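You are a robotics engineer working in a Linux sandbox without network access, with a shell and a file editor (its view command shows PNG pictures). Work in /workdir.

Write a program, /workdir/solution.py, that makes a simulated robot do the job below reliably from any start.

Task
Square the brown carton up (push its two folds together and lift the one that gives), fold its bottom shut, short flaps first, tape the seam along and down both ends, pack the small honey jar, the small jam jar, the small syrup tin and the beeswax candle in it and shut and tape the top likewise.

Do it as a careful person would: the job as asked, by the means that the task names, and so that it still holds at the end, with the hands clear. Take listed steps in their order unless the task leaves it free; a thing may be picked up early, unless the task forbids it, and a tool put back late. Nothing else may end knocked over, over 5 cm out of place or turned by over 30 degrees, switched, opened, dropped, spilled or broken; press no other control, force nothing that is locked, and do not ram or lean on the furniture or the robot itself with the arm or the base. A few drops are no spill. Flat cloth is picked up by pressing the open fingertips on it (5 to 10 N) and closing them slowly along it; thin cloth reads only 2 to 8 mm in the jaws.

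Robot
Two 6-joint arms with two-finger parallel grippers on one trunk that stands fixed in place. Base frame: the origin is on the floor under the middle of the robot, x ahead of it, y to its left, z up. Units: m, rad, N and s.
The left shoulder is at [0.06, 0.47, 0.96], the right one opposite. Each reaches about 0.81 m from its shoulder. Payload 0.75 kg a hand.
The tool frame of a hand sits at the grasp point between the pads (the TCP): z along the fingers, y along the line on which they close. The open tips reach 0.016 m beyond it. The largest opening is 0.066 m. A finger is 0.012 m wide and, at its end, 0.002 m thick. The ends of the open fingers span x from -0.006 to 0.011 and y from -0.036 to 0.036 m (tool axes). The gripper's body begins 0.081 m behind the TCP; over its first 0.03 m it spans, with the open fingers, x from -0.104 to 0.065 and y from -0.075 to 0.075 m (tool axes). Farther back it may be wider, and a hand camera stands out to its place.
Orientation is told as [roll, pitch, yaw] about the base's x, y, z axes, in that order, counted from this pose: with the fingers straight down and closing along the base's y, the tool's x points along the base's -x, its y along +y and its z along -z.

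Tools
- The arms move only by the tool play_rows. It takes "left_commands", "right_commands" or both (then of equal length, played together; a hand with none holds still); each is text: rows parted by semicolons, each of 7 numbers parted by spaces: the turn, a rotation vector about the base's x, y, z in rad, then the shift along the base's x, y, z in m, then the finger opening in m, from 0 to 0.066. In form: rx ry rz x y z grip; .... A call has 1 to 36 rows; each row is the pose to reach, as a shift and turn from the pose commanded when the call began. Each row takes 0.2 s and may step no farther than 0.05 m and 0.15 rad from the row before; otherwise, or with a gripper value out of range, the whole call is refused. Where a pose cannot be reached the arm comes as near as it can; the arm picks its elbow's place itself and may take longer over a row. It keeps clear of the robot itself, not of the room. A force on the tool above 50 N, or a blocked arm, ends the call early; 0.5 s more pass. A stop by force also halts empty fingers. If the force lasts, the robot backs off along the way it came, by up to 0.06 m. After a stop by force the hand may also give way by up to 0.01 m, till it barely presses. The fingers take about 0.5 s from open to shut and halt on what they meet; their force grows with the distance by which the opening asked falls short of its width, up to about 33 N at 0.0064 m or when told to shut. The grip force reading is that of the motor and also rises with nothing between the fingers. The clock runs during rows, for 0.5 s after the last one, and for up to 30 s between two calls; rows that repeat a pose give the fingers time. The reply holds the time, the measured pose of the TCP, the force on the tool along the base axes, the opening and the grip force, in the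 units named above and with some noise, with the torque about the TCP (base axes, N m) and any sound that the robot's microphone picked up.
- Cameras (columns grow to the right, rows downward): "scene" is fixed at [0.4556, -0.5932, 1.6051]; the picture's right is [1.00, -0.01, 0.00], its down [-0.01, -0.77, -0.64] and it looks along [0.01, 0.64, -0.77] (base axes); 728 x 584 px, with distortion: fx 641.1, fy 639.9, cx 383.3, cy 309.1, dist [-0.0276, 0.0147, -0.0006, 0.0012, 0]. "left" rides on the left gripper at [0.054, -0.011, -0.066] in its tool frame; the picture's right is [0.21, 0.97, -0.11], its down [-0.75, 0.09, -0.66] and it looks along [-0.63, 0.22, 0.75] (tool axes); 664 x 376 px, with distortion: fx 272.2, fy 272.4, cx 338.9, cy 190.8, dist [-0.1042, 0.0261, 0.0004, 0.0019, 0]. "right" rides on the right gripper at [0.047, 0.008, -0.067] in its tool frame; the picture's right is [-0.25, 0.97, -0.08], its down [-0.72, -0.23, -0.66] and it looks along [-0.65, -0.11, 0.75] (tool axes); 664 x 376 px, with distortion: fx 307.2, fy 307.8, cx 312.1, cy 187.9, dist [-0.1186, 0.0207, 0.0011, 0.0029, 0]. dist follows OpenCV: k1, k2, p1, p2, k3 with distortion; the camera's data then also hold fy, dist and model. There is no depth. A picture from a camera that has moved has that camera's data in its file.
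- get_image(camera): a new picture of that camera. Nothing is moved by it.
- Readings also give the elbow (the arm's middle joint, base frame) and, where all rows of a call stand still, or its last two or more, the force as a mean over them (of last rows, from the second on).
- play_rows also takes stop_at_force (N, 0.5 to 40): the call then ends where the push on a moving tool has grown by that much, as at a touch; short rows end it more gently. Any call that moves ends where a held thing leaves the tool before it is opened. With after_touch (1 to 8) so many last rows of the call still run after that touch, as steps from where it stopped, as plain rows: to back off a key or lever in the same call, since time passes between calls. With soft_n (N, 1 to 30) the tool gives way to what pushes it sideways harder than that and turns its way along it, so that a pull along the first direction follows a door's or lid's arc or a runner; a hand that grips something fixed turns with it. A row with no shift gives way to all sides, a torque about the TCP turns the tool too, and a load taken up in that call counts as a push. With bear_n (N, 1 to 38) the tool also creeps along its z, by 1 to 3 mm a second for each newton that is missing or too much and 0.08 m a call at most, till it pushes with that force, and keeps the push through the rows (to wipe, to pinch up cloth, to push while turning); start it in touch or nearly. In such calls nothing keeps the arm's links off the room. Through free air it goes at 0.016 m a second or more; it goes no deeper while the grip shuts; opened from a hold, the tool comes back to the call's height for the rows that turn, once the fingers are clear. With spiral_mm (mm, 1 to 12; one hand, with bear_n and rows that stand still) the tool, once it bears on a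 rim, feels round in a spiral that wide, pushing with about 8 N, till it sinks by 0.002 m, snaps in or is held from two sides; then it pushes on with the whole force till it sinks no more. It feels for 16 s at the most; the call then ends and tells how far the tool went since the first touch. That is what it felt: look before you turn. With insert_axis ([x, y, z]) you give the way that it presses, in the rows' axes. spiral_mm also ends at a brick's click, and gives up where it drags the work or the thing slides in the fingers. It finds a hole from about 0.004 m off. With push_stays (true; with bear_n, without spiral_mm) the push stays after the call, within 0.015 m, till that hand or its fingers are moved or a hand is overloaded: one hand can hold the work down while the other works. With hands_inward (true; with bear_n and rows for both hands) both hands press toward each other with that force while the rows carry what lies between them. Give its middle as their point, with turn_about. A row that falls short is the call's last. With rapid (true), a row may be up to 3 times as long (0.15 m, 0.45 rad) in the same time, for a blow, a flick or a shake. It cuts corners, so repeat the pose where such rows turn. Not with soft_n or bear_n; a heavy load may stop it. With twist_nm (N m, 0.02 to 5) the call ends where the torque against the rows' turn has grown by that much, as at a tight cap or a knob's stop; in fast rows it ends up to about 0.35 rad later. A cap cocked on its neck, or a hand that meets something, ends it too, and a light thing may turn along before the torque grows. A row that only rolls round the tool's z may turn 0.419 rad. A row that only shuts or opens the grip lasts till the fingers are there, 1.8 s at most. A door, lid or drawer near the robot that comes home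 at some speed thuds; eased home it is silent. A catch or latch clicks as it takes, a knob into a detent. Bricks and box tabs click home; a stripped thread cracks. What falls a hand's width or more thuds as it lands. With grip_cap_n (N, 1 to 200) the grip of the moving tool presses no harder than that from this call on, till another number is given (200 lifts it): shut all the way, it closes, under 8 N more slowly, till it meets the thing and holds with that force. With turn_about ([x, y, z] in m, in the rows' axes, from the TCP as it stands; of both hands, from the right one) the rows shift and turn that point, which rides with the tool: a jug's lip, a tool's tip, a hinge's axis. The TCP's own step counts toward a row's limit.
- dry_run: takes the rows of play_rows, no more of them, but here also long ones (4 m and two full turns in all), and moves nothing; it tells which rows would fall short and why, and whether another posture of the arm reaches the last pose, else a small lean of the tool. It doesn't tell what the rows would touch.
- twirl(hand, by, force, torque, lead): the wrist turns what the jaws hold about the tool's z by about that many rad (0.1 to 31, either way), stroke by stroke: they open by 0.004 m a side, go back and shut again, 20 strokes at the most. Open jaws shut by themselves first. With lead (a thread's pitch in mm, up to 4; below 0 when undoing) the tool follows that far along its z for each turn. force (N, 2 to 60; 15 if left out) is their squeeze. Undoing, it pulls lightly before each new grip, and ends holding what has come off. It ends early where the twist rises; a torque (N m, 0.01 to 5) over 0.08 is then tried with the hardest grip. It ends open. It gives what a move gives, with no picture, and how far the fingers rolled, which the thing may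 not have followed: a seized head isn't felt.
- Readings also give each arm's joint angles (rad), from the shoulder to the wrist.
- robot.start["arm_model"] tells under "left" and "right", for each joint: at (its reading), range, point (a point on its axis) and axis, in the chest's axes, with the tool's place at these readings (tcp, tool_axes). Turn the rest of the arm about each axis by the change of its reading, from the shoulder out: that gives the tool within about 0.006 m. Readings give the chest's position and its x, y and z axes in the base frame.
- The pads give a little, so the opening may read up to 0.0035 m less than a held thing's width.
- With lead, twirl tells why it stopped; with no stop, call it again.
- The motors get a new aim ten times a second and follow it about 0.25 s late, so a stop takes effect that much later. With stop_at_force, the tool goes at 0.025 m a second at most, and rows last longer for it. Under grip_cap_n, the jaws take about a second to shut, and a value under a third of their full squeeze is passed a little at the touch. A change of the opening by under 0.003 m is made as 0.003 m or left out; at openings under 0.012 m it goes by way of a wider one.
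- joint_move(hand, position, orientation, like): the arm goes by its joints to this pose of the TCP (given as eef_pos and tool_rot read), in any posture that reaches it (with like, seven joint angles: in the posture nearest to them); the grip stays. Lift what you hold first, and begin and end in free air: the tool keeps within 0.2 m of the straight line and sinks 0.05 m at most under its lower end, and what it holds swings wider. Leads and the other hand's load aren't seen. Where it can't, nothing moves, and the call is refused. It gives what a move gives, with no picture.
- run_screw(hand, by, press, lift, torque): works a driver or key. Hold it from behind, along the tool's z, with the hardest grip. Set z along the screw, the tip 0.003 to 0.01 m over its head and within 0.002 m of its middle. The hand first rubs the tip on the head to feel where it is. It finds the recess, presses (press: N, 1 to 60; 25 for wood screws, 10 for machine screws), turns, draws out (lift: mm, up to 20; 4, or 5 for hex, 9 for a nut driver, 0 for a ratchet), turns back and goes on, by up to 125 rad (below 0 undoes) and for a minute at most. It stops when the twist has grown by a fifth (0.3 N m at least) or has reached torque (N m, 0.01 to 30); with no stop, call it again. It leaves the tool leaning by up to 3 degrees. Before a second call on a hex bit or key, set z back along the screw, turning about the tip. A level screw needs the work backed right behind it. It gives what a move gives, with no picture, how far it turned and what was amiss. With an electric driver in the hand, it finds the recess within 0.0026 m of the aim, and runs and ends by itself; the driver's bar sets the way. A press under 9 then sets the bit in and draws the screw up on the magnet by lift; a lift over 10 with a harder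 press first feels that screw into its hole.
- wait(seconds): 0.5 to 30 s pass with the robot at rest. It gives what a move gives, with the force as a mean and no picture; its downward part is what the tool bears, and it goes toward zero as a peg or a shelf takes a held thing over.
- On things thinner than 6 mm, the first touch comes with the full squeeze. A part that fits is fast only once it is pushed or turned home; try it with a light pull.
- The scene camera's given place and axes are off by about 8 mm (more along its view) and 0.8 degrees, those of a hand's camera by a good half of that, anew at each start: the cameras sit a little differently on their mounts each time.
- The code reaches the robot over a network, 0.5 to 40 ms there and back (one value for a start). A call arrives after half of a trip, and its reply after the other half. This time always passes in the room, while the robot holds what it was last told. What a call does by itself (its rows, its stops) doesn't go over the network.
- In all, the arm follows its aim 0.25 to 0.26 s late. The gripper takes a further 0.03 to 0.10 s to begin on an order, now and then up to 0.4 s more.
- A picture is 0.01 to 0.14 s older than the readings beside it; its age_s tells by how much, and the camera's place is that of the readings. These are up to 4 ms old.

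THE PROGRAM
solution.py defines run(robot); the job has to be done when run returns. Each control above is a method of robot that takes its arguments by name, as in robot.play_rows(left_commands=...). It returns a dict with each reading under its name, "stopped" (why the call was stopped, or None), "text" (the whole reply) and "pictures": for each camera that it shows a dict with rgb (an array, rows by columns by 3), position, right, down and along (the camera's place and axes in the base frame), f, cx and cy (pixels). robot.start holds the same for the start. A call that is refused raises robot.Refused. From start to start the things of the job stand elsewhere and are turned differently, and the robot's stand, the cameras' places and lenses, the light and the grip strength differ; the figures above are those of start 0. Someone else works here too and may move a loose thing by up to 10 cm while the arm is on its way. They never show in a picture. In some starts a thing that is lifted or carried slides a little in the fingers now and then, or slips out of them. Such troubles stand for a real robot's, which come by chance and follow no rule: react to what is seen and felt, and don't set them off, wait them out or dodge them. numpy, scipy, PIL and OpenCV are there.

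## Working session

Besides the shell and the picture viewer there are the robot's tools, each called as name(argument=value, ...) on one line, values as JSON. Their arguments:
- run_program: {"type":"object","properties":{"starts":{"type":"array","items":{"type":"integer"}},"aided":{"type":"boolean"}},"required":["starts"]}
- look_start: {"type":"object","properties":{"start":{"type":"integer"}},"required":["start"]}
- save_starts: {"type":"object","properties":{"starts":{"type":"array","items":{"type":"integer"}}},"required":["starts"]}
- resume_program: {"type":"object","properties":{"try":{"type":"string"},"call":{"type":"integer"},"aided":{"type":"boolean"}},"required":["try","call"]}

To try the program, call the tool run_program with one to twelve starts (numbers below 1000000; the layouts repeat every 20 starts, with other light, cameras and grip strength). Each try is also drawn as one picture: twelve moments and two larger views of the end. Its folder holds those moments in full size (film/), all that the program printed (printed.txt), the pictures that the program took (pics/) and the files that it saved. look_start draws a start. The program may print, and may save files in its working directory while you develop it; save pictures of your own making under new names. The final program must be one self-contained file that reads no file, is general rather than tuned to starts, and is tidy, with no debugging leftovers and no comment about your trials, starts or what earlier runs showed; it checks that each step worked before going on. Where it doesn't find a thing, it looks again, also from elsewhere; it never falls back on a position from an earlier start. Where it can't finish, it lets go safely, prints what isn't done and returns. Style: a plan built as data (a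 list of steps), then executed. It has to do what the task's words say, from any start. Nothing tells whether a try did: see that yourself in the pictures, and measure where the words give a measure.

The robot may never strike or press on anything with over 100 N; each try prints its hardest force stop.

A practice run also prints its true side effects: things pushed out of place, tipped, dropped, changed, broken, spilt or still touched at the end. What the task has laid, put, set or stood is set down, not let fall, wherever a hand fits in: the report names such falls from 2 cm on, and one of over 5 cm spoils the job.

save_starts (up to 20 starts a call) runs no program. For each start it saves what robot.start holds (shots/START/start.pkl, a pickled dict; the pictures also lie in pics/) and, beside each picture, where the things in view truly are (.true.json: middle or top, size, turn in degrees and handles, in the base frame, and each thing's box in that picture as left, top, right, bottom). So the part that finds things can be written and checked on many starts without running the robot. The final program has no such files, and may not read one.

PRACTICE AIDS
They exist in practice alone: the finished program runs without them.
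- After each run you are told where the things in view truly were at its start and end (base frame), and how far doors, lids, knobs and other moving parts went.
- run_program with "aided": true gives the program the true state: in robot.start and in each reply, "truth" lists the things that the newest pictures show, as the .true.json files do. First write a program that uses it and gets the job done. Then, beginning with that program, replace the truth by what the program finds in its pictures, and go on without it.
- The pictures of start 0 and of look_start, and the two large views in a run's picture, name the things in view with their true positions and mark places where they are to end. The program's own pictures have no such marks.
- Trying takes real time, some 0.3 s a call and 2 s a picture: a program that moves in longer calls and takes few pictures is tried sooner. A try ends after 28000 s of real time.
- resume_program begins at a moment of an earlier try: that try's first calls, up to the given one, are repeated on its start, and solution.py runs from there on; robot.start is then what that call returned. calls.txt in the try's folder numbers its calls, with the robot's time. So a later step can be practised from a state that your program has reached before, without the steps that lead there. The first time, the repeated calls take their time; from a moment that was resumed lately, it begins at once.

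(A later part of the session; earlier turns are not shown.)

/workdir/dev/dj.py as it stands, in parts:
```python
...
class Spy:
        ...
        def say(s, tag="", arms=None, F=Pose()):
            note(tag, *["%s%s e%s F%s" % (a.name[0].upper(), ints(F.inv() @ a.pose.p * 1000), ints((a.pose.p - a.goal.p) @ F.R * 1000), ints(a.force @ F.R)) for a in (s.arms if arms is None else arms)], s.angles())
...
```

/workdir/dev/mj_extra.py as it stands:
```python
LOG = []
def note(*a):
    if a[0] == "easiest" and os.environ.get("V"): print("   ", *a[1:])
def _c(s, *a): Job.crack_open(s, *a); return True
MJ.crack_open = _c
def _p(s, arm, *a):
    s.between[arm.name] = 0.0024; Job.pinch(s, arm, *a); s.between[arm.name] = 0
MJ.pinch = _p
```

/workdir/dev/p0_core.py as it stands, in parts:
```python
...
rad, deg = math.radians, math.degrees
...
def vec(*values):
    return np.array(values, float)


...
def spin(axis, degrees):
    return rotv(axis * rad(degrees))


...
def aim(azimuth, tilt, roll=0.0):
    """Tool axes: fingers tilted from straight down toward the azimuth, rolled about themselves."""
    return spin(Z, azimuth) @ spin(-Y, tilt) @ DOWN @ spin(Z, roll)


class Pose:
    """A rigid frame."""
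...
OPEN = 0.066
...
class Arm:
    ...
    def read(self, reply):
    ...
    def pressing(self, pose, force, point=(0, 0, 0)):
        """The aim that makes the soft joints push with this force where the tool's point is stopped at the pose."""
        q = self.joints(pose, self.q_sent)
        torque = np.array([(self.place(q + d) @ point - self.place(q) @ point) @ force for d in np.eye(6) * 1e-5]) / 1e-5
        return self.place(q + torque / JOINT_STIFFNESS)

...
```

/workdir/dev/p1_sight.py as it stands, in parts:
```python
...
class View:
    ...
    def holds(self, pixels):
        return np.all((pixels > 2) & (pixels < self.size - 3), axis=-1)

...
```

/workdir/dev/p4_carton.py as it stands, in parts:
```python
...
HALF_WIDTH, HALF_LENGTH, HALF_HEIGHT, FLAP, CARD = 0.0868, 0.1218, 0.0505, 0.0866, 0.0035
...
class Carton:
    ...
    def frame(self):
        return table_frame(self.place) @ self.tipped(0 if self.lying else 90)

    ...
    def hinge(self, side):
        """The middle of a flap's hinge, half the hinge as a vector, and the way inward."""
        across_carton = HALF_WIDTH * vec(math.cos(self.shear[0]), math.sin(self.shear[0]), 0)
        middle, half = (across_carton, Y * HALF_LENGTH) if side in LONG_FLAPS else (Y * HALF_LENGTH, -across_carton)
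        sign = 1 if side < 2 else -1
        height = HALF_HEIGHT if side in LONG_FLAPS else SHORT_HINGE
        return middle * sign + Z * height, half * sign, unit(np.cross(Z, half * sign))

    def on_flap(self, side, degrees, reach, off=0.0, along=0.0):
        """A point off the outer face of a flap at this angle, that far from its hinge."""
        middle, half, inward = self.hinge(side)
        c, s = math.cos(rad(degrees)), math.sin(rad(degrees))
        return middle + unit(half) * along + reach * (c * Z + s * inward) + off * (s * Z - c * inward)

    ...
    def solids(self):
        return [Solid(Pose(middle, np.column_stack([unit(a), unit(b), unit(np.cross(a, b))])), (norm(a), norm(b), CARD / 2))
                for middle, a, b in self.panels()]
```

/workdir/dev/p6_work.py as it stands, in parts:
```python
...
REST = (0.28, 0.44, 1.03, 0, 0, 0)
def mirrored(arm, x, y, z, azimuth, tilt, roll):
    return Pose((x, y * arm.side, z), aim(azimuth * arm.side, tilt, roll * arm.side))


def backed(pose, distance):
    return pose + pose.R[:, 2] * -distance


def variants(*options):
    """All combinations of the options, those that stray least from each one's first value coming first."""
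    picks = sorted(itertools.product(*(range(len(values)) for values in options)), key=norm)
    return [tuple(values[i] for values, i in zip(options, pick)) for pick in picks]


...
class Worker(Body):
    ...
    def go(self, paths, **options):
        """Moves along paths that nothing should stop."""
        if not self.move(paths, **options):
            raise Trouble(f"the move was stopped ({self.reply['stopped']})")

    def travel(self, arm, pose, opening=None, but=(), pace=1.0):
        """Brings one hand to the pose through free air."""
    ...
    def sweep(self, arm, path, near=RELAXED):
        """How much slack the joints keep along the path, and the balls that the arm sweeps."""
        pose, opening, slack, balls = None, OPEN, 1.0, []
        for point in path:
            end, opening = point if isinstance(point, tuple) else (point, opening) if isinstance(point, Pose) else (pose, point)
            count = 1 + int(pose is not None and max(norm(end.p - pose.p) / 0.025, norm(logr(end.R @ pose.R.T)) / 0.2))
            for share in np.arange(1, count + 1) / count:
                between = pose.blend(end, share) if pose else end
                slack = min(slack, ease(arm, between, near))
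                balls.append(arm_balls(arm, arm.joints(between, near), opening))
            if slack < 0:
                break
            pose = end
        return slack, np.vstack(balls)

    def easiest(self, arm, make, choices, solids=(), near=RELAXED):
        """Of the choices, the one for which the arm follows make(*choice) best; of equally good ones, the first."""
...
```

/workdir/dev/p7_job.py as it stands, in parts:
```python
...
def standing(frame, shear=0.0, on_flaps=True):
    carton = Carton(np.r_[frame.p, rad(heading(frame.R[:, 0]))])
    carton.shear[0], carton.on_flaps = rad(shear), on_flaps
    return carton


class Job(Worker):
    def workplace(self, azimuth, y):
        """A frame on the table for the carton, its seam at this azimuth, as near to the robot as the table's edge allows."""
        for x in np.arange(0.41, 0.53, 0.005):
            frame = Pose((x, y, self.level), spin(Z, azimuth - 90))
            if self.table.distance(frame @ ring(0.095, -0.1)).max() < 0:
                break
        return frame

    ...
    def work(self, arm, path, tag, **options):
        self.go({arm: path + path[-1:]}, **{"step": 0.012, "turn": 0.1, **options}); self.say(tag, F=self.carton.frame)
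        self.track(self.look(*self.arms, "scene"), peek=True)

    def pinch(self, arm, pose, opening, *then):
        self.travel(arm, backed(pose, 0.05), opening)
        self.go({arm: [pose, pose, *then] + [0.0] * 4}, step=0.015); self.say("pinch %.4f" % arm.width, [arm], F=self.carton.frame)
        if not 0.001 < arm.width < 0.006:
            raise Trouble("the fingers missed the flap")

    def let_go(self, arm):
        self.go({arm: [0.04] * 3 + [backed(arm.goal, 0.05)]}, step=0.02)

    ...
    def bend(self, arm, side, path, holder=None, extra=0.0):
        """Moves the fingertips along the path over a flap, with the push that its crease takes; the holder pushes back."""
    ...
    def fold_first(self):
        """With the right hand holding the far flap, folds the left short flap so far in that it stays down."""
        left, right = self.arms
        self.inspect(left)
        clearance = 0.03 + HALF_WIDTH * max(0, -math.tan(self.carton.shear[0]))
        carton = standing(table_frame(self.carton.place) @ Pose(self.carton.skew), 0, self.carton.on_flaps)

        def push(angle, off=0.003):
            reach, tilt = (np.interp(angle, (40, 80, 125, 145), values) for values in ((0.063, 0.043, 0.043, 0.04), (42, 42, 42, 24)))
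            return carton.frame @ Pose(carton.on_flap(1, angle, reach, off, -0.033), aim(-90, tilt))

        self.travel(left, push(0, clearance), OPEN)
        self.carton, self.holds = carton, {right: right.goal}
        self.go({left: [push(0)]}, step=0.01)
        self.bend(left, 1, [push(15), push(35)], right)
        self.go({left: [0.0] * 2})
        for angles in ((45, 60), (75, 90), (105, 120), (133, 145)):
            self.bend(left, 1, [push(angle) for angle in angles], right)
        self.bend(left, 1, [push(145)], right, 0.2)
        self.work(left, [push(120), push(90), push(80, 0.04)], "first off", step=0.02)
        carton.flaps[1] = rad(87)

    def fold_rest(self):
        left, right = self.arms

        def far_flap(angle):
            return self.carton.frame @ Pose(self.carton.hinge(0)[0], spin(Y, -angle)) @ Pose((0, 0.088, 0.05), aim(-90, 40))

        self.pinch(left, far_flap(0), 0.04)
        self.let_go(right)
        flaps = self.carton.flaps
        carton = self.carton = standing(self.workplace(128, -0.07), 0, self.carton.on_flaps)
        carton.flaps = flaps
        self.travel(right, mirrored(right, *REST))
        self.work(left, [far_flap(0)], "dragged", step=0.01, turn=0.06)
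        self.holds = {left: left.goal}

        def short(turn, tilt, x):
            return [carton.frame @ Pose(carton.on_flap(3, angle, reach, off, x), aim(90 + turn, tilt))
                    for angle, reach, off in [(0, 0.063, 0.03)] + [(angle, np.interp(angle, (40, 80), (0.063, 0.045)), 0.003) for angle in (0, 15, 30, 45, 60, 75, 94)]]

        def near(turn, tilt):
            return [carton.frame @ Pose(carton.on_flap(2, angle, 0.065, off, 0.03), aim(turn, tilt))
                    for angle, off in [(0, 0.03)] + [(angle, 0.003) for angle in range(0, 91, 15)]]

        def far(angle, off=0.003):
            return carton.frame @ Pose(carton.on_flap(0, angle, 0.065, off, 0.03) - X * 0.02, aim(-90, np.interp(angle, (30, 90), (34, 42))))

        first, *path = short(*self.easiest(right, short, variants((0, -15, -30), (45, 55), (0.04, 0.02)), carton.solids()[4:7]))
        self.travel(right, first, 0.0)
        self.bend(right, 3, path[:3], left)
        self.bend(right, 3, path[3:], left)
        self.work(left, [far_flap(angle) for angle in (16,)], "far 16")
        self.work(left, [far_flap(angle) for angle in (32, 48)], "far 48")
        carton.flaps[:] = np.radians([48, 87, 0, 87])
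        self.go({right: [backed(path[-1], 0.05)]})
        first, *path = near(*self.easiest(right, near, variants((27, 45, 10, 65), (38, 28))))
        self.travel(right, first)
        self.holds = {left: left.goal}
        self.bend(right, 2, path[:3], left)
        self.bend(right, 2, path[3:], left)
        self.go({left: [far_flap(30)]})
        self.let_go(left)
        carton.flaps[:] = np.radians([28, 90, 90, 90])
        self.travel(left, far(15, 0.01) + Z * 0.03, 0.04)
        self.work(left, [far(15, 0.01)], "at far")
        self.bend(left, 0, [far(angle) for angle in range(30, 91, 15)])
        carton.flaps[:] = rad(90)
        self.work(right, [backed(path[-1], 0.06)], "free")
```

```bash
cd /workdir/dev
python3 - <<'E'
s=open("p7_job.py").read()
a=s.index("    def fold_rest(")
s=s[:a]+'''    def fold_rest(self):
        left, right = self.arms
        carton = standing(self.workplace(128, -0.07), 0, self.carton.on_flaps)
        carton.flaps = self.carton.flaps

        def gripped(frame, angle=0):
            return frame @ Pose(carton.hinge(0)[0], spin(Y, -angle)) @ Pose((0, 0.07, 0.01), aim(-90, 41))

        def short(turn, tilt, x):
            return [carton.frame @ Pose(carton.on_flap(3, angle, np.interp(angle, (40, 80), (0.063, 0.045)), 0.003, x), aim(90 + turn, tilt))
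                    for angle in (-25, 0, 15, 30, 45, 60, 75, 90)]

        def near(turn, tilt):
            return [carton.frame @ Pose(carton.on_flap(2, angle, 0.065, 0.003, 0.02), aim(turn, tilt)) for angle in (-25, *range(0, 91, 15))]

        def far(turn, tilt):
            return [carton.frame @ Pose(carton.on_flap(0, angle, np.interp(angle, (45, 90), (0.06, 0.042)), 0.003, 0.02), aim(turn, tilt))
                    for angle in (-5, *range(15, 91, 15))]

        def seam(height):
            return carton.frame @ Pose((0.003, 0.035, HALF_HEIGHT + height), aim(-90, 42))

        self.pinch(left, gripped(self.carton.frame), 0.04)
        self.let_go(right)
        self.travel(right, mirrored(right, *REST))
        self.carton = carton
        self.work(left, [gripped(carton.frame)], "dragged", step=0.01, turn=0.06)
        self.holds = {left: left.goal}
        self.go({right: [0.0]})
        first, *path = short(*self.easiest(right, short, variants((0, -15, -30), (45, 55), (0.03, 0.015)), carton.solids()[4:7]))
        self.travel(right, first)
        self.bend(right, 3, path, left)
        self.work(left, [gripped(carton.frame, angle) for angle in (15, 30, 45)], "far 45")
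        carton.flaps[:] = np.radians([45, 87, 0, 87])
        self.go({right: [backed(path[-1], 0.05)]})
        first, backing, *path = near(*self.easiest(right, near, variants((27, 45, 10, 65), (38, 28))))
        self.travel(right, first)
        self.go({left: [gripped(carton.frame, 25)], right: [backing]}, step=0.012)
        self.go({left: [0.04] * 3 + [left.goal + carton.frame.R @ vec(0, 0.07, 0.02)]}, step=0.02)
        carton.flaps[0] = rad(25)
        self.go({left: [0.0]}); self.say("let go", F=carton.frame)
        first, *folding = far(*self.easiest(left, far, variants((-103, -90, -115), (38, 45, 30))))
        self.travel(left, first)
        self.bend(left, 0, folding)
        self.go({left: [left.pressing(folding[-1], Z * -22)]}, step=0.012); self.say("pressed", F=carton.frame)
        self.bend(right, 2, path[:2])
        self.bend(right, 2, path[2:])
        carton.flaps[:] = rad(90)
        self.work(left, [folding[-1] + Z * 0.006, (seam(0.014), 0.04), seam(0.014), seam(0.004), left.pressing(seam(0.004), Z * -22)], "held")
        self.work(right, [backed(path[-1], 0.06)], "free")
'''
s=s.replace('''        self.bend(left, 1, [push(15), push(35)], right)''','''        self.bend(left, 1, [push(15), push(30)], right)''')
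s=s.replace('''        self.work(left, [push(120), push(90), push(80, 0.04)], "first off", step=0.02)''','''        self.go({left: [push(120), push(90), push(80, 0.04)], right: [self.holds[right]]}, step=0.02)''')
s=s.replace("for angles in ((45, 60), (75, 90), (105, 120), (133, 145)):","for angles in ((45, 60, 75, 90), (105, 120, 133, 145)):")
open("p7_job.py","w").write(s)
s=open("p6_work.py").read()
s=s.replace("pose, opening, slack, balls = None, OPEN, 1.0, []","pose, opening, slack, balls = None, arm.grip, 1.0, []")
open("p6_work.py","w").write(s)
E
./m2 "square_up stand_up fold_first fold_rest"; ./mkd survey square_up stand_up fold_first fold_rest
```

```text
ok:  0:154s/4s 1:138s/4s 2:139s/4s 3:140s/4s 4:154s/4s 5:127s/3s 6:156s/7s 7:126s/3s 8:140s/4s 9:126s/3s 10:124s/3s 11:138s/4s 12:126s/2s 13:125s/3s 14:124s/3s 15:138s/4s 16:138s/4s 17:140s/4s 18:109s/2s 19:122s/3s
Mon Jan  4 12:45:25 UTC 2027
```

run_program(starts=[28,24,31], aided=true)

```text
start 28: the program ran to its end; ended at 231 s after 165 calls; force stops 0; side effects: gift carton back bottom is still touched; gift carton front bottom is still touched; gift carton left bottom is still touched; picture: runs/068_start28/film.png
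truly, at the start (base frame, m): brown carton middle [0.453, 0.036, 0.733], turned -101.0 degrees; small honey jar middle [0.371, -0.323, 0.765], turned -25.0 degrees; brown carton inside top [0.41, 0.044, 0.82], turned -101.0 degrees; small jam jar middle [0.614, 0.294, 0.762], turned -13.0 degrees; small syrup tin middle [0.603, 0.22, 0.767], turned 33.0 degrees; beeswax candle middle [0.602, -0.31, 0.76], turned -23.0 degrees; brown carton back bottom flap middle [0.329, -0.114, 0.743], turned to 0.0 degrees (shut 90.0, open 0.0); brown carton back wall middle [0.422, -0.131, 0.743], turned to 178.0 degrees (shut 90.0, open 0.0); brown carton left bottom flap middle [0.372, 0.087, 0.74], turned to 0.0 degrees (shut 90.0, open 0.0); brown carton back top flap middle [0.514, -0.149, 0.743], turned to 0.0 degrees (shut 90.0, open 0.0); brown carton front bottom flap middle [0.361, 0.053, 0.733], turned to 0.0 degrees (shut 90.0, open 0.0); brown carton left wall middle [0.46, 0.07, 0.74], turned to 2.0 degrees (shut 90.0, open 0.0); brown carton front top flap middle [0.546, 0.018, 0.733], turned to 0.0 degrees (shut 90.0, open 0.0); brown carton left top flap middle [0.548, 0.053, 0.74], turned to 0.0 degrees (shut 90.0, open 0.0); red tape gun middle [0.451, -0.45, 0.76], turned 31.0 degrees
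truly, at the end (base frame, m): brown carton middle [0.402, -0.14, 0.882], turned -53.0 degrees; small jam jar middle [0.614, 0.294, 0.762], turned -13.0 degrees; small syrup tin middle [0.587, 0.376, 0.767], turned 31.0 degrees; brown carton front bottom flap middle [0.407, -0.134, 0.975], turned to -1.6 degrees (shut 90.0, open 0.0); brown carton left bottom flap middle [0.424, -0.017, 0.949], turned to 45.0 degrees (shut 90.0, open 0.0); brown carton back bottom flap middle [0.555, -0.04, 0.958], turned to -1.6 degrees (shut 90.0, open 0.0); brown carton left wall middle [0.402, 0.004, 0.871], turned to 85.3 degrees (shut 90.0, open 0.0); brown carton back wall middle [0.548, -0.048, 0.864], turned to 94.7 degrees (shut 90.0, open 0.0); brown carton right bottom flap middle [0.537, -0.16, 0.951], turned to 45.0 degrees (shut 90.0, open 0.0); brown carton left top flap middle [0.397, -0.005, 0.782], turned to 2.9 degrees (shut 90.0, open 0.0); brown carton back top flap middle [0.533, -0.061, 0.774], turned to 14.6 degrees (shut 90.0, open 0.0); brown carton right wall middle [0.548, -0.192, 0.875], turned to 85.3 degrees (shut 90.0, open 0.0); brown carton front top flap middle [0.396, -0.146, 0.788], turned to 1.4 degrees (shut 90.0, open 0.0); brown carton right top flap middle [0.541, -0.198, 0.785], turned to 0.2 degrees (shut 90.0, open 0.0); carton leaflet middle [0.779, -0.021, 0.864], turned -104.0 degrees
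truly, parts that move: brown carton back bottom flap turns from 90 (shut) to 0 (open) degrees: 0 at the start, -5.3 to 13.4 on the way, -1.6 at the end; brown carton back wall turns from 90 (shut) to 0 (open) degrees: 178 at the start, 83.9 to 178 on the way, 94.7 at the end; brown carton left bottom flap turns from 90 (shut) to 0 (open) degrees: 0 at the start, 0 to 78.9 on the way, 45 at the end; brown carton back top flap turns from 90 (shut) to 0 (open) degrees: 0 at the start, -1.3 to 16.1 on the way, 14.6 at the end; brown carton front bottom flap turns from 90 (shut) to 0 (open) degrees: 0 at the start, -5 to 0.1 on the way, -1.6 at the end; brown carton left wall turns from 90 (shut) to 0 (open) degrees: 2 at the start, 2 to 96.1 on the way, 85.3 at the end; brown carton front top flap turns from 90 (shut) to 0 (open) degrees: 0 at the start, -0.3 to 2 on the way, 1.4 at the end; brown carton left top flap turns from 90 (shut) to 0 (open) degrees: 0 at the start, -1.4 to 2.9 on the way, 2.9 at the end
TROUBLE fold_rest the move was stopped (stopped in row 4 (left hand): the arm was blocked; the commanded pose is now the measured one) [1472, 1401, 1041]

start 24: the program ran to its end; ended at 152 s after 107 calls; force stops 0; side effects: none; picture: runs/068_start24/film.png
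truly, at the start (base frame, m): brown carton middle [0.47, 0.139, 0.745], turned -92.0 degrees; small honey jar middle [0.519, -0.234, 0.778], turned -9.0 degrees; brown carton inside top [0.426, 0.141, 0.832], turned -92.0 degrees; small jam jar middle [0.287, 0.295, 0.775], turned -81.0 degrees; small syrup tin middle [0.471, 0.381, 0.779], turned 126.0 degrees; beeswax candle middle [0.35, -0.257, 0.773], turned 48.0 degrees; brown carton back bottom flap middle [0.37, -0.027, 0.755], turned to 0.0 degrees (shut 90.0, open 0.0); brown carton left bottom flap middle [0.382, 0.178, 0.752], turned to 0.0 degrees (shut 90.0, open 0.0); brown carton back wall middle [0.464, -0.031, 0.755], turned to 178.0 degrees (shut 90.0, open 0.0); brown carton front bottom flap middle [0.376, 0.143, 0.745], turned to 0.0 degrees (shut 90.0, open 0.0); brown carton left wall middle [0.472, 0.174, 0.752], turned to 2.0 degrees (shut 90.0, open 0.0); brown carton back top flap middle [0.557, -0.034, 0.755], turned to 0.0 degrees (shut 90.0, open 0.0); brown carton left top flap middle [0.561, 0.171, 0.752], turned to 0.0 degrees (shut 90.0, open 0.0); brown carton front top flap middle [0.564, 0.136, 0.745], turned to 0.0 degrees (shut 90.0, open 0.0)
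truly, at the end (base frame, m): brown carton middle [0.472, 0.176, 0.745], turned -94.0 degrees; small honey jar middle [0.583, -0.289, 0.778], turned -9.0 degrees; small jam jar middle [0.287, 0.295, 0.775], turned -81.0 degrees; small syrup tin middle [0.393, 0.414, 0.779], turned 128.0 degrees; beeswax candle middle [0.344, -0.335, 0.773], turned 48.0 degrees; brown carton left wall middle [0.475, 0.211, 0.752], turned to 2.0 degrees (shut 90.0, open 0.0); brown carton left bottom flap middle [0.385, 0.218, 0.752], turned to 0.3 degrees (shut 90.0, open 0.0); brown carton left top flap middle [0.565, 0.204, 0.752], turned to 0.3 degrees (shut 90.0, open 0.0); brown carton front bottom flap middle [0.379, 0.183, 0.745], turned to 0.0 degrees (shut 90.0, open 0.0); brown carton front top flap middle [0.566, 0.169, 0.745], turned to 0.1 degrees (shut 90.0, open 0.0); brown carton back wall middle [0.459, 0.007, 0.755], turned to 178.0 degrees (shut 90.0, open 0.0); brown carton back top flap middle [0.553, 0.0, 0.755], turned to 0.1 degrees (shut 90.0, open 0.0); brown carton back bottom flap middle [0.366, 0.014, 0.755], turned to 0.2 degrees (shut 90.0, open 0.0); carton leaflet middle [0.773, 0.009, 0.876], turned -86.0 degrees; red tape gun middle [0.482, -0.413, 0.773], turned 15.0 degrees
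truly, parts that move: brown carton back bottom flap turns from 90 (shut) to 0 (open) degrees: 0 at the start, 0 to 0.2 on the way, 0.2 at the end; brown carton left bottom flap turns from 90 (shut) to 0 (open) degrees: 0 at the start, 0 to 0.3 on the way, 0.3 at the end; brown carton back wall turns from 90 (shut) to 0 (open) degrees: 178 at the start, 178 to 178 on the way, 178 at the end; brown carton front bottom flap turns from 90 (shut) to 0 (open) degrees: 0 at the start, 0 to 0.2 on the way, 0 at the end; brown carton left wall turns from 90 (shut) to 0 (open) degrees: 2 at the start, 2 to 2 on the way, 2 at the end; brown carton back top flap turns from 90 (shut) to 0 (open) degrees: 0 at the start, 0 to 0.1 on the way, 0.1 at the end; brown carton left top flap turns from 90 (shut) to 0 (open) degrees: 0 at the start, 0 to 0.3 on the way, 0.3 at the end; brown carton front top flap turns from 90 (shut) to 0 (open) degrees: 0 at the start, 0 to 0.3 on the way, 0.1 at the end
TROUBLE square_up neither fold gives [1345]

start 31: the program ran to its end; ended at 99 s after 68 calls; force stops 1, the hardest at 53 N; side effects: gift honey is still touched; picture: runs/068_start31/film.png
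truly, at the start (base frame, m): brown carton middle [0.381, -0.037, 0.746], turned -85.0 degrees; small honey jar middle [0.366, -0.356, 0.779], turned -151.0 degrees; brown carton inside top [0.337, -0.041, 0.833], turned -85.0 degrees; small jam jar middle [0.637, -0.384, 0.776], turned 58.0 degrees; small syrup tin middle [0.475, 0.291, 0.78], turned 8.0 degrees; beeswax candle middle [0.436, 0.157, 0.773], turned 2.0 degrees; brown carton back wall middle [0.395, -0.206, 0.756], turned to 178.0 degrees (shut 90.0, open 0.0); brown carton back bottom flap middle [0.301, -0.214, 0.756], turned to 0.0 degrees (shut 90.0, open 0.0); brown carton left bottom flap middle [0.289, -0.009, 0.753], turned to 0.0 degrees (shut 90.0, open 0.0); brown carton back top flap middle [0.488, -0.199, 0.756], turned to 0.0 degrees (shut 90.0, open 0.0); brown carton left wall middle [0.378, -0.002, 0.753], turned to 2.0 degrees (shut 90.0, open 0.0); brown carton front bottom flap middle [0.287, -0.045, 0.746], turned to 0.0 degrees (shut 90.0, open 0.0); brown carton left top flap middle [0.468, 0.005, 0.753], turned to 0.0 degrees (shut 90.0, open 0.0); brown carton front top flap middle [0.475, -0.029, 0.746], turned to 0.0 degrees (shut 90.0, open 0.0); red tape gun middle [0.387, -0.531, 0.774], turned -10.0 degrees; carton leaflet middle [0.73, -0.112, 0.877], turned -106.0 degrees
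truly, at the end (base frame, m): brown carton middle [0.381, -0.037, 0.746], turned -85.0 degrees; small honey jar middle [0.325, -0.407, 0.779], turned -143.0 degrees; brown carton inside top [0.337, -0.041, 0.833], turned -85.0 degrees; small jam jar middle [0.637, -0.384, 0.776], turned 58.0 degrees; small syrup tin middle [0.475, 0.291, 0.78], turned 8.0 degrees; beeswax candle middle [0.436, 0.157, 0.773], turned 2.0 degrees; red tape gun middle [0.387, -0.531, 0.774], turned -10.0 degrees; brown carton right bottom flap middle [0.308, -0.249, 0.749], turned to -0.0 degrees (shut 90.0, open 0.0); brown carton back bottom flap middle [0.301, -0.214, 0.756], turned to 0.0 degrees (shut 90.0, open 0.0); brown carton back wall middle [0.395, -0.206, 0.756], turned to 178.0 degrees (shut 90.0, open 0.0); brown carton back top flap middle [0.488, -0.199, 0.756], turned to 0.0 degrees (shut 90.0, open 0.0); brown carton front bottom flap middle [0.287, -0.045, 0.746], turned to 0.0 degrees (shut 90.0, open 0.0); brown carton left bottom flap middle [0.289, -0.009, 0.753], turned to 0.0 degrees (shut 90.0, open 0.0); brown carton front top flap middle [0.475, -0.029, 0.746], turned to 0.0 degrees (shut 90.0, open 0.0); brown carton left wall middle [0.378, -0.002, 0.753], turned to 2.0 degrees (shut 90.0, open 0.0); brown carton left top flap middle [0.468, 0.005, 0.753], turned to 0.0 degrees (shut 90.0, open 0.0)
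truly, parts that move: brown carton back wall turns from 90 (shut) to 0 (open) degrees: 178 at the start, 178 to 178 on the way, 178 at the end; brown carton back bottom flap turns from 90 (shut) to 0 (open) degrees: 0 at the start, 0 to 0 on the way, 0 at the end; brown carton left bottom flap turns from 90 (shut) to 0 (open) degrees: 0 at the start, 0 to 0 on the way, 0 at the end; brown carton back top flap turns from 90 (shut) to 0 (open) degrees: 0 at the start, 0 to 0 on the way, 0 at the end; brown carton left wall turns from 90 (shut) to 0 (open) degrees: 2 at the start, 2 to 2 on the way, 2 at the end; brown carton front bottom flap turns from 90 (shut) to 0 (open) degrees: 0 at the start, 0 to 0 on the way, 0 at the end; brown carton left top flap turns from 90 (shut) to 0 (open) degrees: 0 at the start, 0 to 0 on the way, 0 at the end; brown carton front top flap turns from 90 (shut) to 0 (open) degrees: 0 at the start, 0 to 0 on the way, 0 at the end
TROUBLE square_up the move was stopped (stopped in row 2 (right hand): the force on the tool passed its limit at 53 N (the readings are from after the stop); the commanded pose is now the measured one) [1341, 1269, 1224, 1041]
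```

```bash
cd /workdir/dev && ./nt 68 square_up | grep -v -e ^easiest -e ^MARK | sed 's/^guess/   g/' | paste -sd' ' | sed 's/ \(bend\|pinch\|tipped\|dragged\|far 45\|let go\|pressed\|held\|free\|TEXT\|TROUBLE\|==\)/\n\1/g; s/ fl([0-9,-]*)\/([0-9,-]*)//g' | cut -c1-175
```

```text
== 068_start24
== 068_start28    g (0,17,0) yaw-1 sh-24/-24 dz-1
pinch 0.0026 R(153,-85,78) e(-2,0,0) F(0,0,1) lw=65
tipped L(-116,177,94) e(0,0,0) F(5,-6,1) R(81,-85,116) e(2,0,3) F(-13,-9,-2) ft=2 lw=42    g (-26,-24,0) yaw2 sh-24/-46 dz2    g (-26,-24,0) yaw2 sh-24/-46 dz2
bend L(37,96,102) e(7,7,1) F(-12,14,-1) R(91,-50,113) e(11,-9,0) F(11,-2,11) kt=2 ft=2 lb=26 lw=90    g (-5,8,0) yaw-2 sh0/1 dz1
bend L(41,77,79) e(10,-5,40) F(7,-1,28) R(83,-44,111) e(0,0,-1) F(9,6,8) kb=-3 kt=2 fb=-5 lb=59 lw=85    g (11,0,0) yaw-8 sh0/-5 dz-1
bend L(45,98,67) e(10,-9,60) F(-19,16,26) R(83,-46,111) e(-2,5,0) F(-6,-2,0) kt=4 fb=-3 lb=56 lw=85    g (8,2,0) yaw-8 sh0/-4 dz-1
bend L(45,98,66) e(7,-19,68) F(4,-8,43) R(83,-46,111) e(-5,11,2) F(10,14,7) kt=4 fb=-3 lb=56 lw=85    g (8,2,0) yaw-8 sh0/-4 dz-1
pinch 0.0024 L(90,72,62) e(3,2,2) F(-18,16,2) kt=2 fb=-2 lb=68 lw=87
dragged L(89,69,63) e(2,-1,3) F(2,-12,2) R(-331,-212,163) e(-1,0,-1) F(6,-2,4) fb=-2 lb=67 lw=87    g (-1,1,0) yaw-0 sh0/-3 dz-0
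bend L(89,70,63) e(2,0,2) F(3,-14,3) R(16,-72,66) e(3,8,25) F(4,1,22) lb=67 lw=87 rb=76    g (1,0,0) yaw0 sh0/-3 dz-1
far 45 L(87,72,74) e(7,2,16) F(8,25,17) R(16,-77,64) e(3,2,23) F(0,-1,20) kb=12 lb=77 lw=90 rb=78    g (4,7,0) yaw-3 sh0/0 dz-1
let go L(78,139,86) e(-5,-1,7) F(-3,-7,4) R(-89,-21,115) e(1,-1,0) F(-8,0,-4) kb=4 lb=61 lw=90 rb=45
bend L(99,22,63) e(54,-4,26) F(20,2,26) R(-91,-25,113) e(-1,-5,-3) F(-14,-4,-1) lb=45 lw=86 rb=45    g (-2,57,0) yaw8 sh0/-4 dz5
pressed L(99,23,64) e(54,-21,63) F(19,-8,36) R(-91,-25,113) e(-1,-5,-3) F(-14,-2,-1) lb=45 lw=86 rb=45
bend L(126,29,59) e(81,-14,59) F(27,-2,35) R(-61,-27,109) e(-6,-6,2) F(-31,-7,7) kt=16 lb=45 lw=85 rb=45    g (-30,54,0) yaw6 sh0/-4 dz2
TEXT 165 stopped in row 4 (left hand): the arm was blocked; the commanded pose is now the measured one
TROUBLE the move was stopped (stopped in row 4 (left hand): the arm was blocked; the commanded pose is now the measured one)
== 068_start31
```

```bash
cd /workdir/dev; wc -l p*.py dj.py mj.py mj_extra.py; cat p0_core.py
```

```text
  292 p0_core.py
   73 p1_sight.py
  152 p2_flat.py
  296 p3_things.py
   80 p4_carton.py
   87 p5_robot.py
  289 p6_work.py
  206 p7_job.py
   14 plot.py
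  103 dj.py
   37 mj.py
    8 mj_extra.py
 1637 total
import heapq
import itertools
import math

import cv2
import numpy as np
from scipy.optimize import least_squares
from scipy.spatial.transform import Rotation

X, Y, Z = np.eye(3)
DOWN = np.diag([-1.0, 1.0, -1.0])
HANDS = ("left", "right")
rad, deg = math.radians, math.degrees


class Trouble(Exception):
    """A step did not do what it should."""


# ---------------------------------------------------------------- geometry

def vec(*values):
    return np.array(values, float)


def norm(v):
    return float(np.linalg.norm(v))


def unit(v):
    return np.asarray(v, float) / norm(v)


def wrap(angle):
    return (angle + np.pi) % (2 * np.pi) - np.pi


def rotv(v):
    return cv2.Rodrigues(np.asarray(v, float))[0]


def logr(turn):
    return Rotation.from_matrix(turn).as_rotvec()


def spin(axis, degrees):
    return rotv(axis * rad(degrees))


def heading(v):
    return deg(math.atan2(v[1], v[0]))


def aim(azimuth, tilt, roll=0.0):
    """Tool axes: fingers tilted from straight down toward the azimuth, rolled about themselves."""
    return spin(Z, azimuth) @ spin(-Y, tilt) @ DOWN @ spin(Z, roll)


class Pose:
    """A rigid frame."""

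    def __init__(self, p=(0, 0, 0), R=np.eye(3)):
        self.p, self.R = np.array(p, float), R

    def __matmul__(self, other):
        if isinstance(other, Pose):
            return Pose(self.p + self.R @ other.p, self.R @ other.R)
        return self.p + np.asarray(other, float) @ self.R.T

    def __add__(self, shift):
        return Pose(self.p + shift, self.R)

    def inv(self):
        return Pose(-self.p @ self.R, self.R.T)

    def blend(self, other, share):
        return Pose(self.p + share * (other.p - self.p), rotv(share * logr(other.R @ self.R.T)) @ self.R)


# ---------------------------------------------------------------- arms

UPPER_ARM, FOREARM, WRIST_TO_TCP, CRANK = 0.30585, 0.3, 0.1998, 0.19595
JOINT_LOW = vec(-3.0, -1.75, 0.33, -3.0, -1.80, -3.02)
JOINT_HIGH = vec(3.0, 1.20, 3.05, 3.0, 2.17, 3.02)
JOINT_PACE = vec(0.07, 0.07, 0.08, 0.11, 0.11, 0.13)
JOINT_SWEEP = vec(0.6, 0.6, 0.45, 0.2, 0.22, 0.12)
RELAXED = vec(0, 0, 1.6, 0, 1.2, 0)
JOINT_SAG = vec(0, 0.041, 0.025, 0.08, 0.03, 0)
JOINT_DRAG = vec(0.003, 0.007, 0.009, 0.0027, 0.0045, 0.0036)
JOINT_DRAG_BY_LEVER = vec(0, 0.023, 0, 0, 0, 0)
JOINT_STIFFNESS = vec(200, 265, 227, 30, 60, 20)
LEAST_BEND = 0.16
OPEN = 0.066
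TIP = Pose((0.0025, 0, 0.016))


class Arm:
    """One arm. Its poses are those of the point between the fingertips, as they truly lie."""

    def __init__(self, name, start):
        self.name = name
        self.side = 1 if name == "left" else -1
        self.shoulder = vec(0.06, 0.47 * self.side, 0.96)
        self.errors = np.zeros(12)
        self.load = (0.0, np.zeros(3))
        self.bulk = np.zeros((0, 4))
        self.read(start)
        self.hold_here()
        self.grip = min(self.width, OPEN) if start[name + "_gripper_force"] < 4 else 0.0

    def read(self, reply):
        name = self.name
        self.reading = Pose(reply[name + "_eef_pos"],
                            Rotation.from_euler("xyz", reply[name + "_tool_rot"]).as_matrix() @ DOWN)
        near = np.array(reply[name + "_joint angles"])[[0, 1, 3, 4, 5, 6]]
        near[[0, 3, 5]] *= -self.side
        self.q = self.solve(self.reading, near) if abs(near[4]) > 0.3 and near[2] > 0.6 else near
        self.force = np.array(reply[name + "_contact_force"])
        self.width = reply[name + "_grip_width"]

    def hold_here(self):
        self.sent, self.q_sent, self.lead = self.reading, self.q, np.zeros(6)

    def levers(self, q, point):
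        """The arm of a weight at this point of the tool about each joint."""
        height = (self.chain(q) @ point)[2]
        return np.array([height - (self.chain(q + d) @ point)[2] for d in np.eye(6) * 1e-5]) / 1e-5

    def command(self, q):
        """Takes q as the next aim; returns the pose to ask for, ahead of the joints' friction and sag."""
        self.lead = np.clip(self.lead + (q - self.q_sent) / 0.0015, -1, 1)
        self.q_sent = q
        own = self.levers(q, vec(0, 0, -0.11))
        sag = JOINT_SAG * own + self.load[0] * self.levers(q, self.load[1]) / JOINT_STIFFNESS
        return self.chain(q - sag + self.lead * (JOINT_DRAG + JOINT_DRAG_BY_LEVER * np.abs(own)))

    def chain(self, q):
        """The TCP as the motors would read it at these joint angles."""
        waist = rotv(Z * q[0])
        forearm = waist @ rotv(Y * (q[1] + q[2]))
        R = forearm @ rotv(Z * q[3]) @ rotv(Y * q[4]) @ rotv(Z * q[5])
        upper = waist @ vec(math.sin(q[1] + CRANK), 0, math.cos(q[1] + CRANK))
        return Pose(self.shoulder + upper * UPPER_ARM + forearm[:, 2] * FOREARM + R[:, 2] * WRIST_TO_TCP, R)

    def solve(self, tcp, near):
        wrist = tcp.p - tcp.R[:, 2] * WRIST_TO_TCP - self.shoulder
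        d = min(max(norm(wrist), 0.05), UPPER_ARM + FOREARM - 1e-5)
        waist = math.atan2(wrist[1], wrist[0])
        lift = (math.atan2(norm(wrist[:2]), wrist[2]) - CRANK
                - math.acos((UPPER_ARM ** 2 + d * d - FOREARM ** 2) / (2 * UPPER_ARM * d)))
        elbow = CRANK + math.acos((d * d - UPPER_ARM ** 2 - FOREARM ** 2) / (2 * UPPER_ARM * FOREARM))
        M = (rotv(Z * waist) @ rotv(Y * (lift + elbow))).T @ tcp.R
        twist, bend = math.atan2(M[1, 2], M[0, 2]), math.acos(min(1.0, max(-1.0, M[2, 2])))
        roll = math.atan2(M[2, 1], -M[2, 0])
        if near[4] < 0:
            twist, bend, roll = wrap(twist + np.pi), -bend, wrap(roll + np.pi)
        return vec(waist, lift, elbow, twist, bend, roll)

    def place(self, q, errors=None):
        """The true fingertip pose at these joint readings."""
        e = self.errors if errors is None else errors
        return self.chain(q + e[:6]) @ Pose(R=rotv(e[6:9])) @ TIP + e[9:12]

    def joints(self, pose, near=RELAXED):
        e = self.errors
        return self.solve((pose + -e[9:12]) @ TIP.inv() @ Pose(R=rotv(-e[6:9])), near) - e[:6]

    def pressing(self, pose, force, point=(0, 0, 0)):
        """The aim that makes the soft joints push with this force where the tool's point is stopped at the pose."""
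        q = self.joints(pose, self.q_sent)
        torque = np.array([(self.place(q + d) @ point - self.place(q) @ point) @ force for d in np.eye(6) * 1e-5]) / 1e-5
        return self.place(q + torque / JOINT_STIFFNESS)

    def reaches(self, pose, near=RELAXED, margin=0.0):
        q = self.joints(pose, near)
        return bool(np.all(q > JOINT_LOW + margin) and np.all(q < JOINT_HIGH - margin))

    @property
    def pose(self):
        return self.place(self.q)

    @property
    def goal(self):
        return self.place(self.q_sent)


class Body:
    """Both arms, moved through lists of waypoints: poses, openings, or (pose, opening) pairs."""

    def __init__(self, robot):
        self.robot = robot
        self.left, self.right = (Arm(name, robot.start) for name in HANDS)
        self.arms = (self.left, self.right)
        self.reply = robot.start

    def move(self, paths, step=0.03, turn=0.12, by_joints=False, **options):
        """Plays the paths in step with each other; tells whether they ran to their end."""
        rows = {arm: [] for arm in paths}
        now = {arm: (arm.goal, arm.q_sent, arm.grip) for arm in paths}
        for i in range(max(map(len, paths.values()))):
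            ends = {}
            for arm, path in paths.items():
                point = path[min(i, len(path) - 1)]
                if not isinstance(point, tuple):
                    point = (point, now[arm][2]) if isinstance(point, Pose) else (now[arm][0], point)
                ends[arm] = point
            count = max(math.ceil(max(norm(end.p - now[arm][0].p) / step,
                                      norm(logr(end.R @ now[arm][0].R.T)) / turn, 1) - 1e-3)
                        for arm, (end, _) in ends.items())
            for _ in range(8):
                legs = {arm: self.leg(arm, *now[arm][:2], ends[arm][0], count, by_joints) for arm in paths}
                haste = max(self.haste(arm, [now[arm][1]] + leg) for arm, leg in legs.items())
                if haste <= 1:
                    break
                count = math.ceil(count * min(haste, 1.6))
            else:
                raise Trouble("a path passes a posture that the wrist cannot follow")
            for arm, leg in legs.items():
                rows[arm] += [(q, ends[arm][1]) for q in leg]
                now[arm] = (ends[arm][0], leg[-1], ends[arm][1])
        return self.play(rows, **options)

    @staticmethod
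    def leg(arm, start, q, end, count, by_joints):
        leg = []
        last = arm.joints(end, q) if by_joints else None
        for i in range(1, count + 1):
            if by_joints:
                leg.append(q + (last - q) * i / count)
            else:
                leg.append(arm.joints(start.blend(end, i / count), leg[-1] if leg else q))
            if (np.any(leg[-1] < np.minimum(JOINT_LOW, q - 1e-3)) or np.any(leg[-1] > np.maximum(JOINT_HIGH, q + 1e-3))
                    or abs(leg[-1][4]) < min(LEAST_BEND, abs(q[4]) - 1e-3)):
                raise Trouble(f"the {arm.name} arm does not reach {end.p.round(3)} (joints {leg[-1].round(2)})")
        return leg

    @staticmethod
    def haste(arm, leg):
        """The largest step of a leg, as a share of what one row may take."""
        poses = [arm.chain(q) for q in leg]
        return max([np.abs(np.diff(leg, axis=0) / (2 * JOINT_PACE)).max()]
                   + [max(norm(b.p - a.p) / 0.047, norm(logr(b.R @ a.R.T)) / 0.143) for a, b in zip(poses, poses[1:])])

    def play(self, rows, **options):
        arms = list(rows)
        table = [[(arm.sent, arm.grip) for arm in arms]]
        for row in zip(*rows.values()):
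            last, new = table[-1], [(arm.command(q), grip) for arm, (q, grip) in zip(arms, row)]
            parts = max(math.ceil(max(norm(b.p - a.p) / 0.049, norm(logr(b.R @ a.R.T)) / 0.147, 1))
                        for (a, _), (b, _) in zip(last, new))
            table += [[(a.blend(b, (i + 1) / parts), grip) for (a, _), (b, grip) in zip(last, new)] for i in range(parts)]
        for first in range(1, len(table), 36):
            commands = {}
            for arm, path in zip(arms, zip(*table[first:first + 36])):
                commands[arm.name + "_commands"] = "; ".join(
                    " ".join(f"{n:.5f}" for n in (*logr(pose.R @ arm.sent.R.T), *(pose.p - arm.sent.p), grip))
                    for pose, grip in path)
                arm.sent, arm.grip = path[-1]
            self.take(self.robot.play_rows(**commands, **options))
            if self.reply["stopped"]:
                return False
        return True

    def swing(self, arm, pose, near=RELAXED):
        """Goes by the joints, also into another posture of the wrist."""
        q = arm.joints(pose, near)
        arm.sent = arm.command(q)
        like = np.insert(q * vec(-arm.side, 1, 1, -arm.side, 1, -arm.side), 2, 0)
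        self.take(self.robot.joint_move(hand=arm.name, position=arm.sent.p.tolist(), like=like.tolist(),
                                        orientation=Rotation.from_matrix(arm.sent.R @ DOWN).as_euler("xyz").tolist()))

    def take(self, reply):
        self.reply = reply
        for arm in self.arms:
            arm.read(reply)
            if reply["stopped"]:
                arm.hold_here()

    def settle(self, targets, tolerance=0.002, tries=3):
        """Trims the commands till the soft arms truly stand at their targets."""
        for _ in range(tries):
            paths = {}
            for arm, target in targets.items():
                shift, turn = target.p - arm.pose.p, logr(target.R @ arm.pose.R.T)
                if norm(shift) > 0.04:
                    raise Trouble(f"the {arm.name} hand is held up")
                if norm(shift) > tolerance or norm(turn) > 12 * tolerance:
                    paths[arm] = [Pose(arm.goal.p + 0.9 * shift, rotv(0.8 * turn) @ arm.goal.R)]
            if not paths:
                return
            self.move(paths)
```

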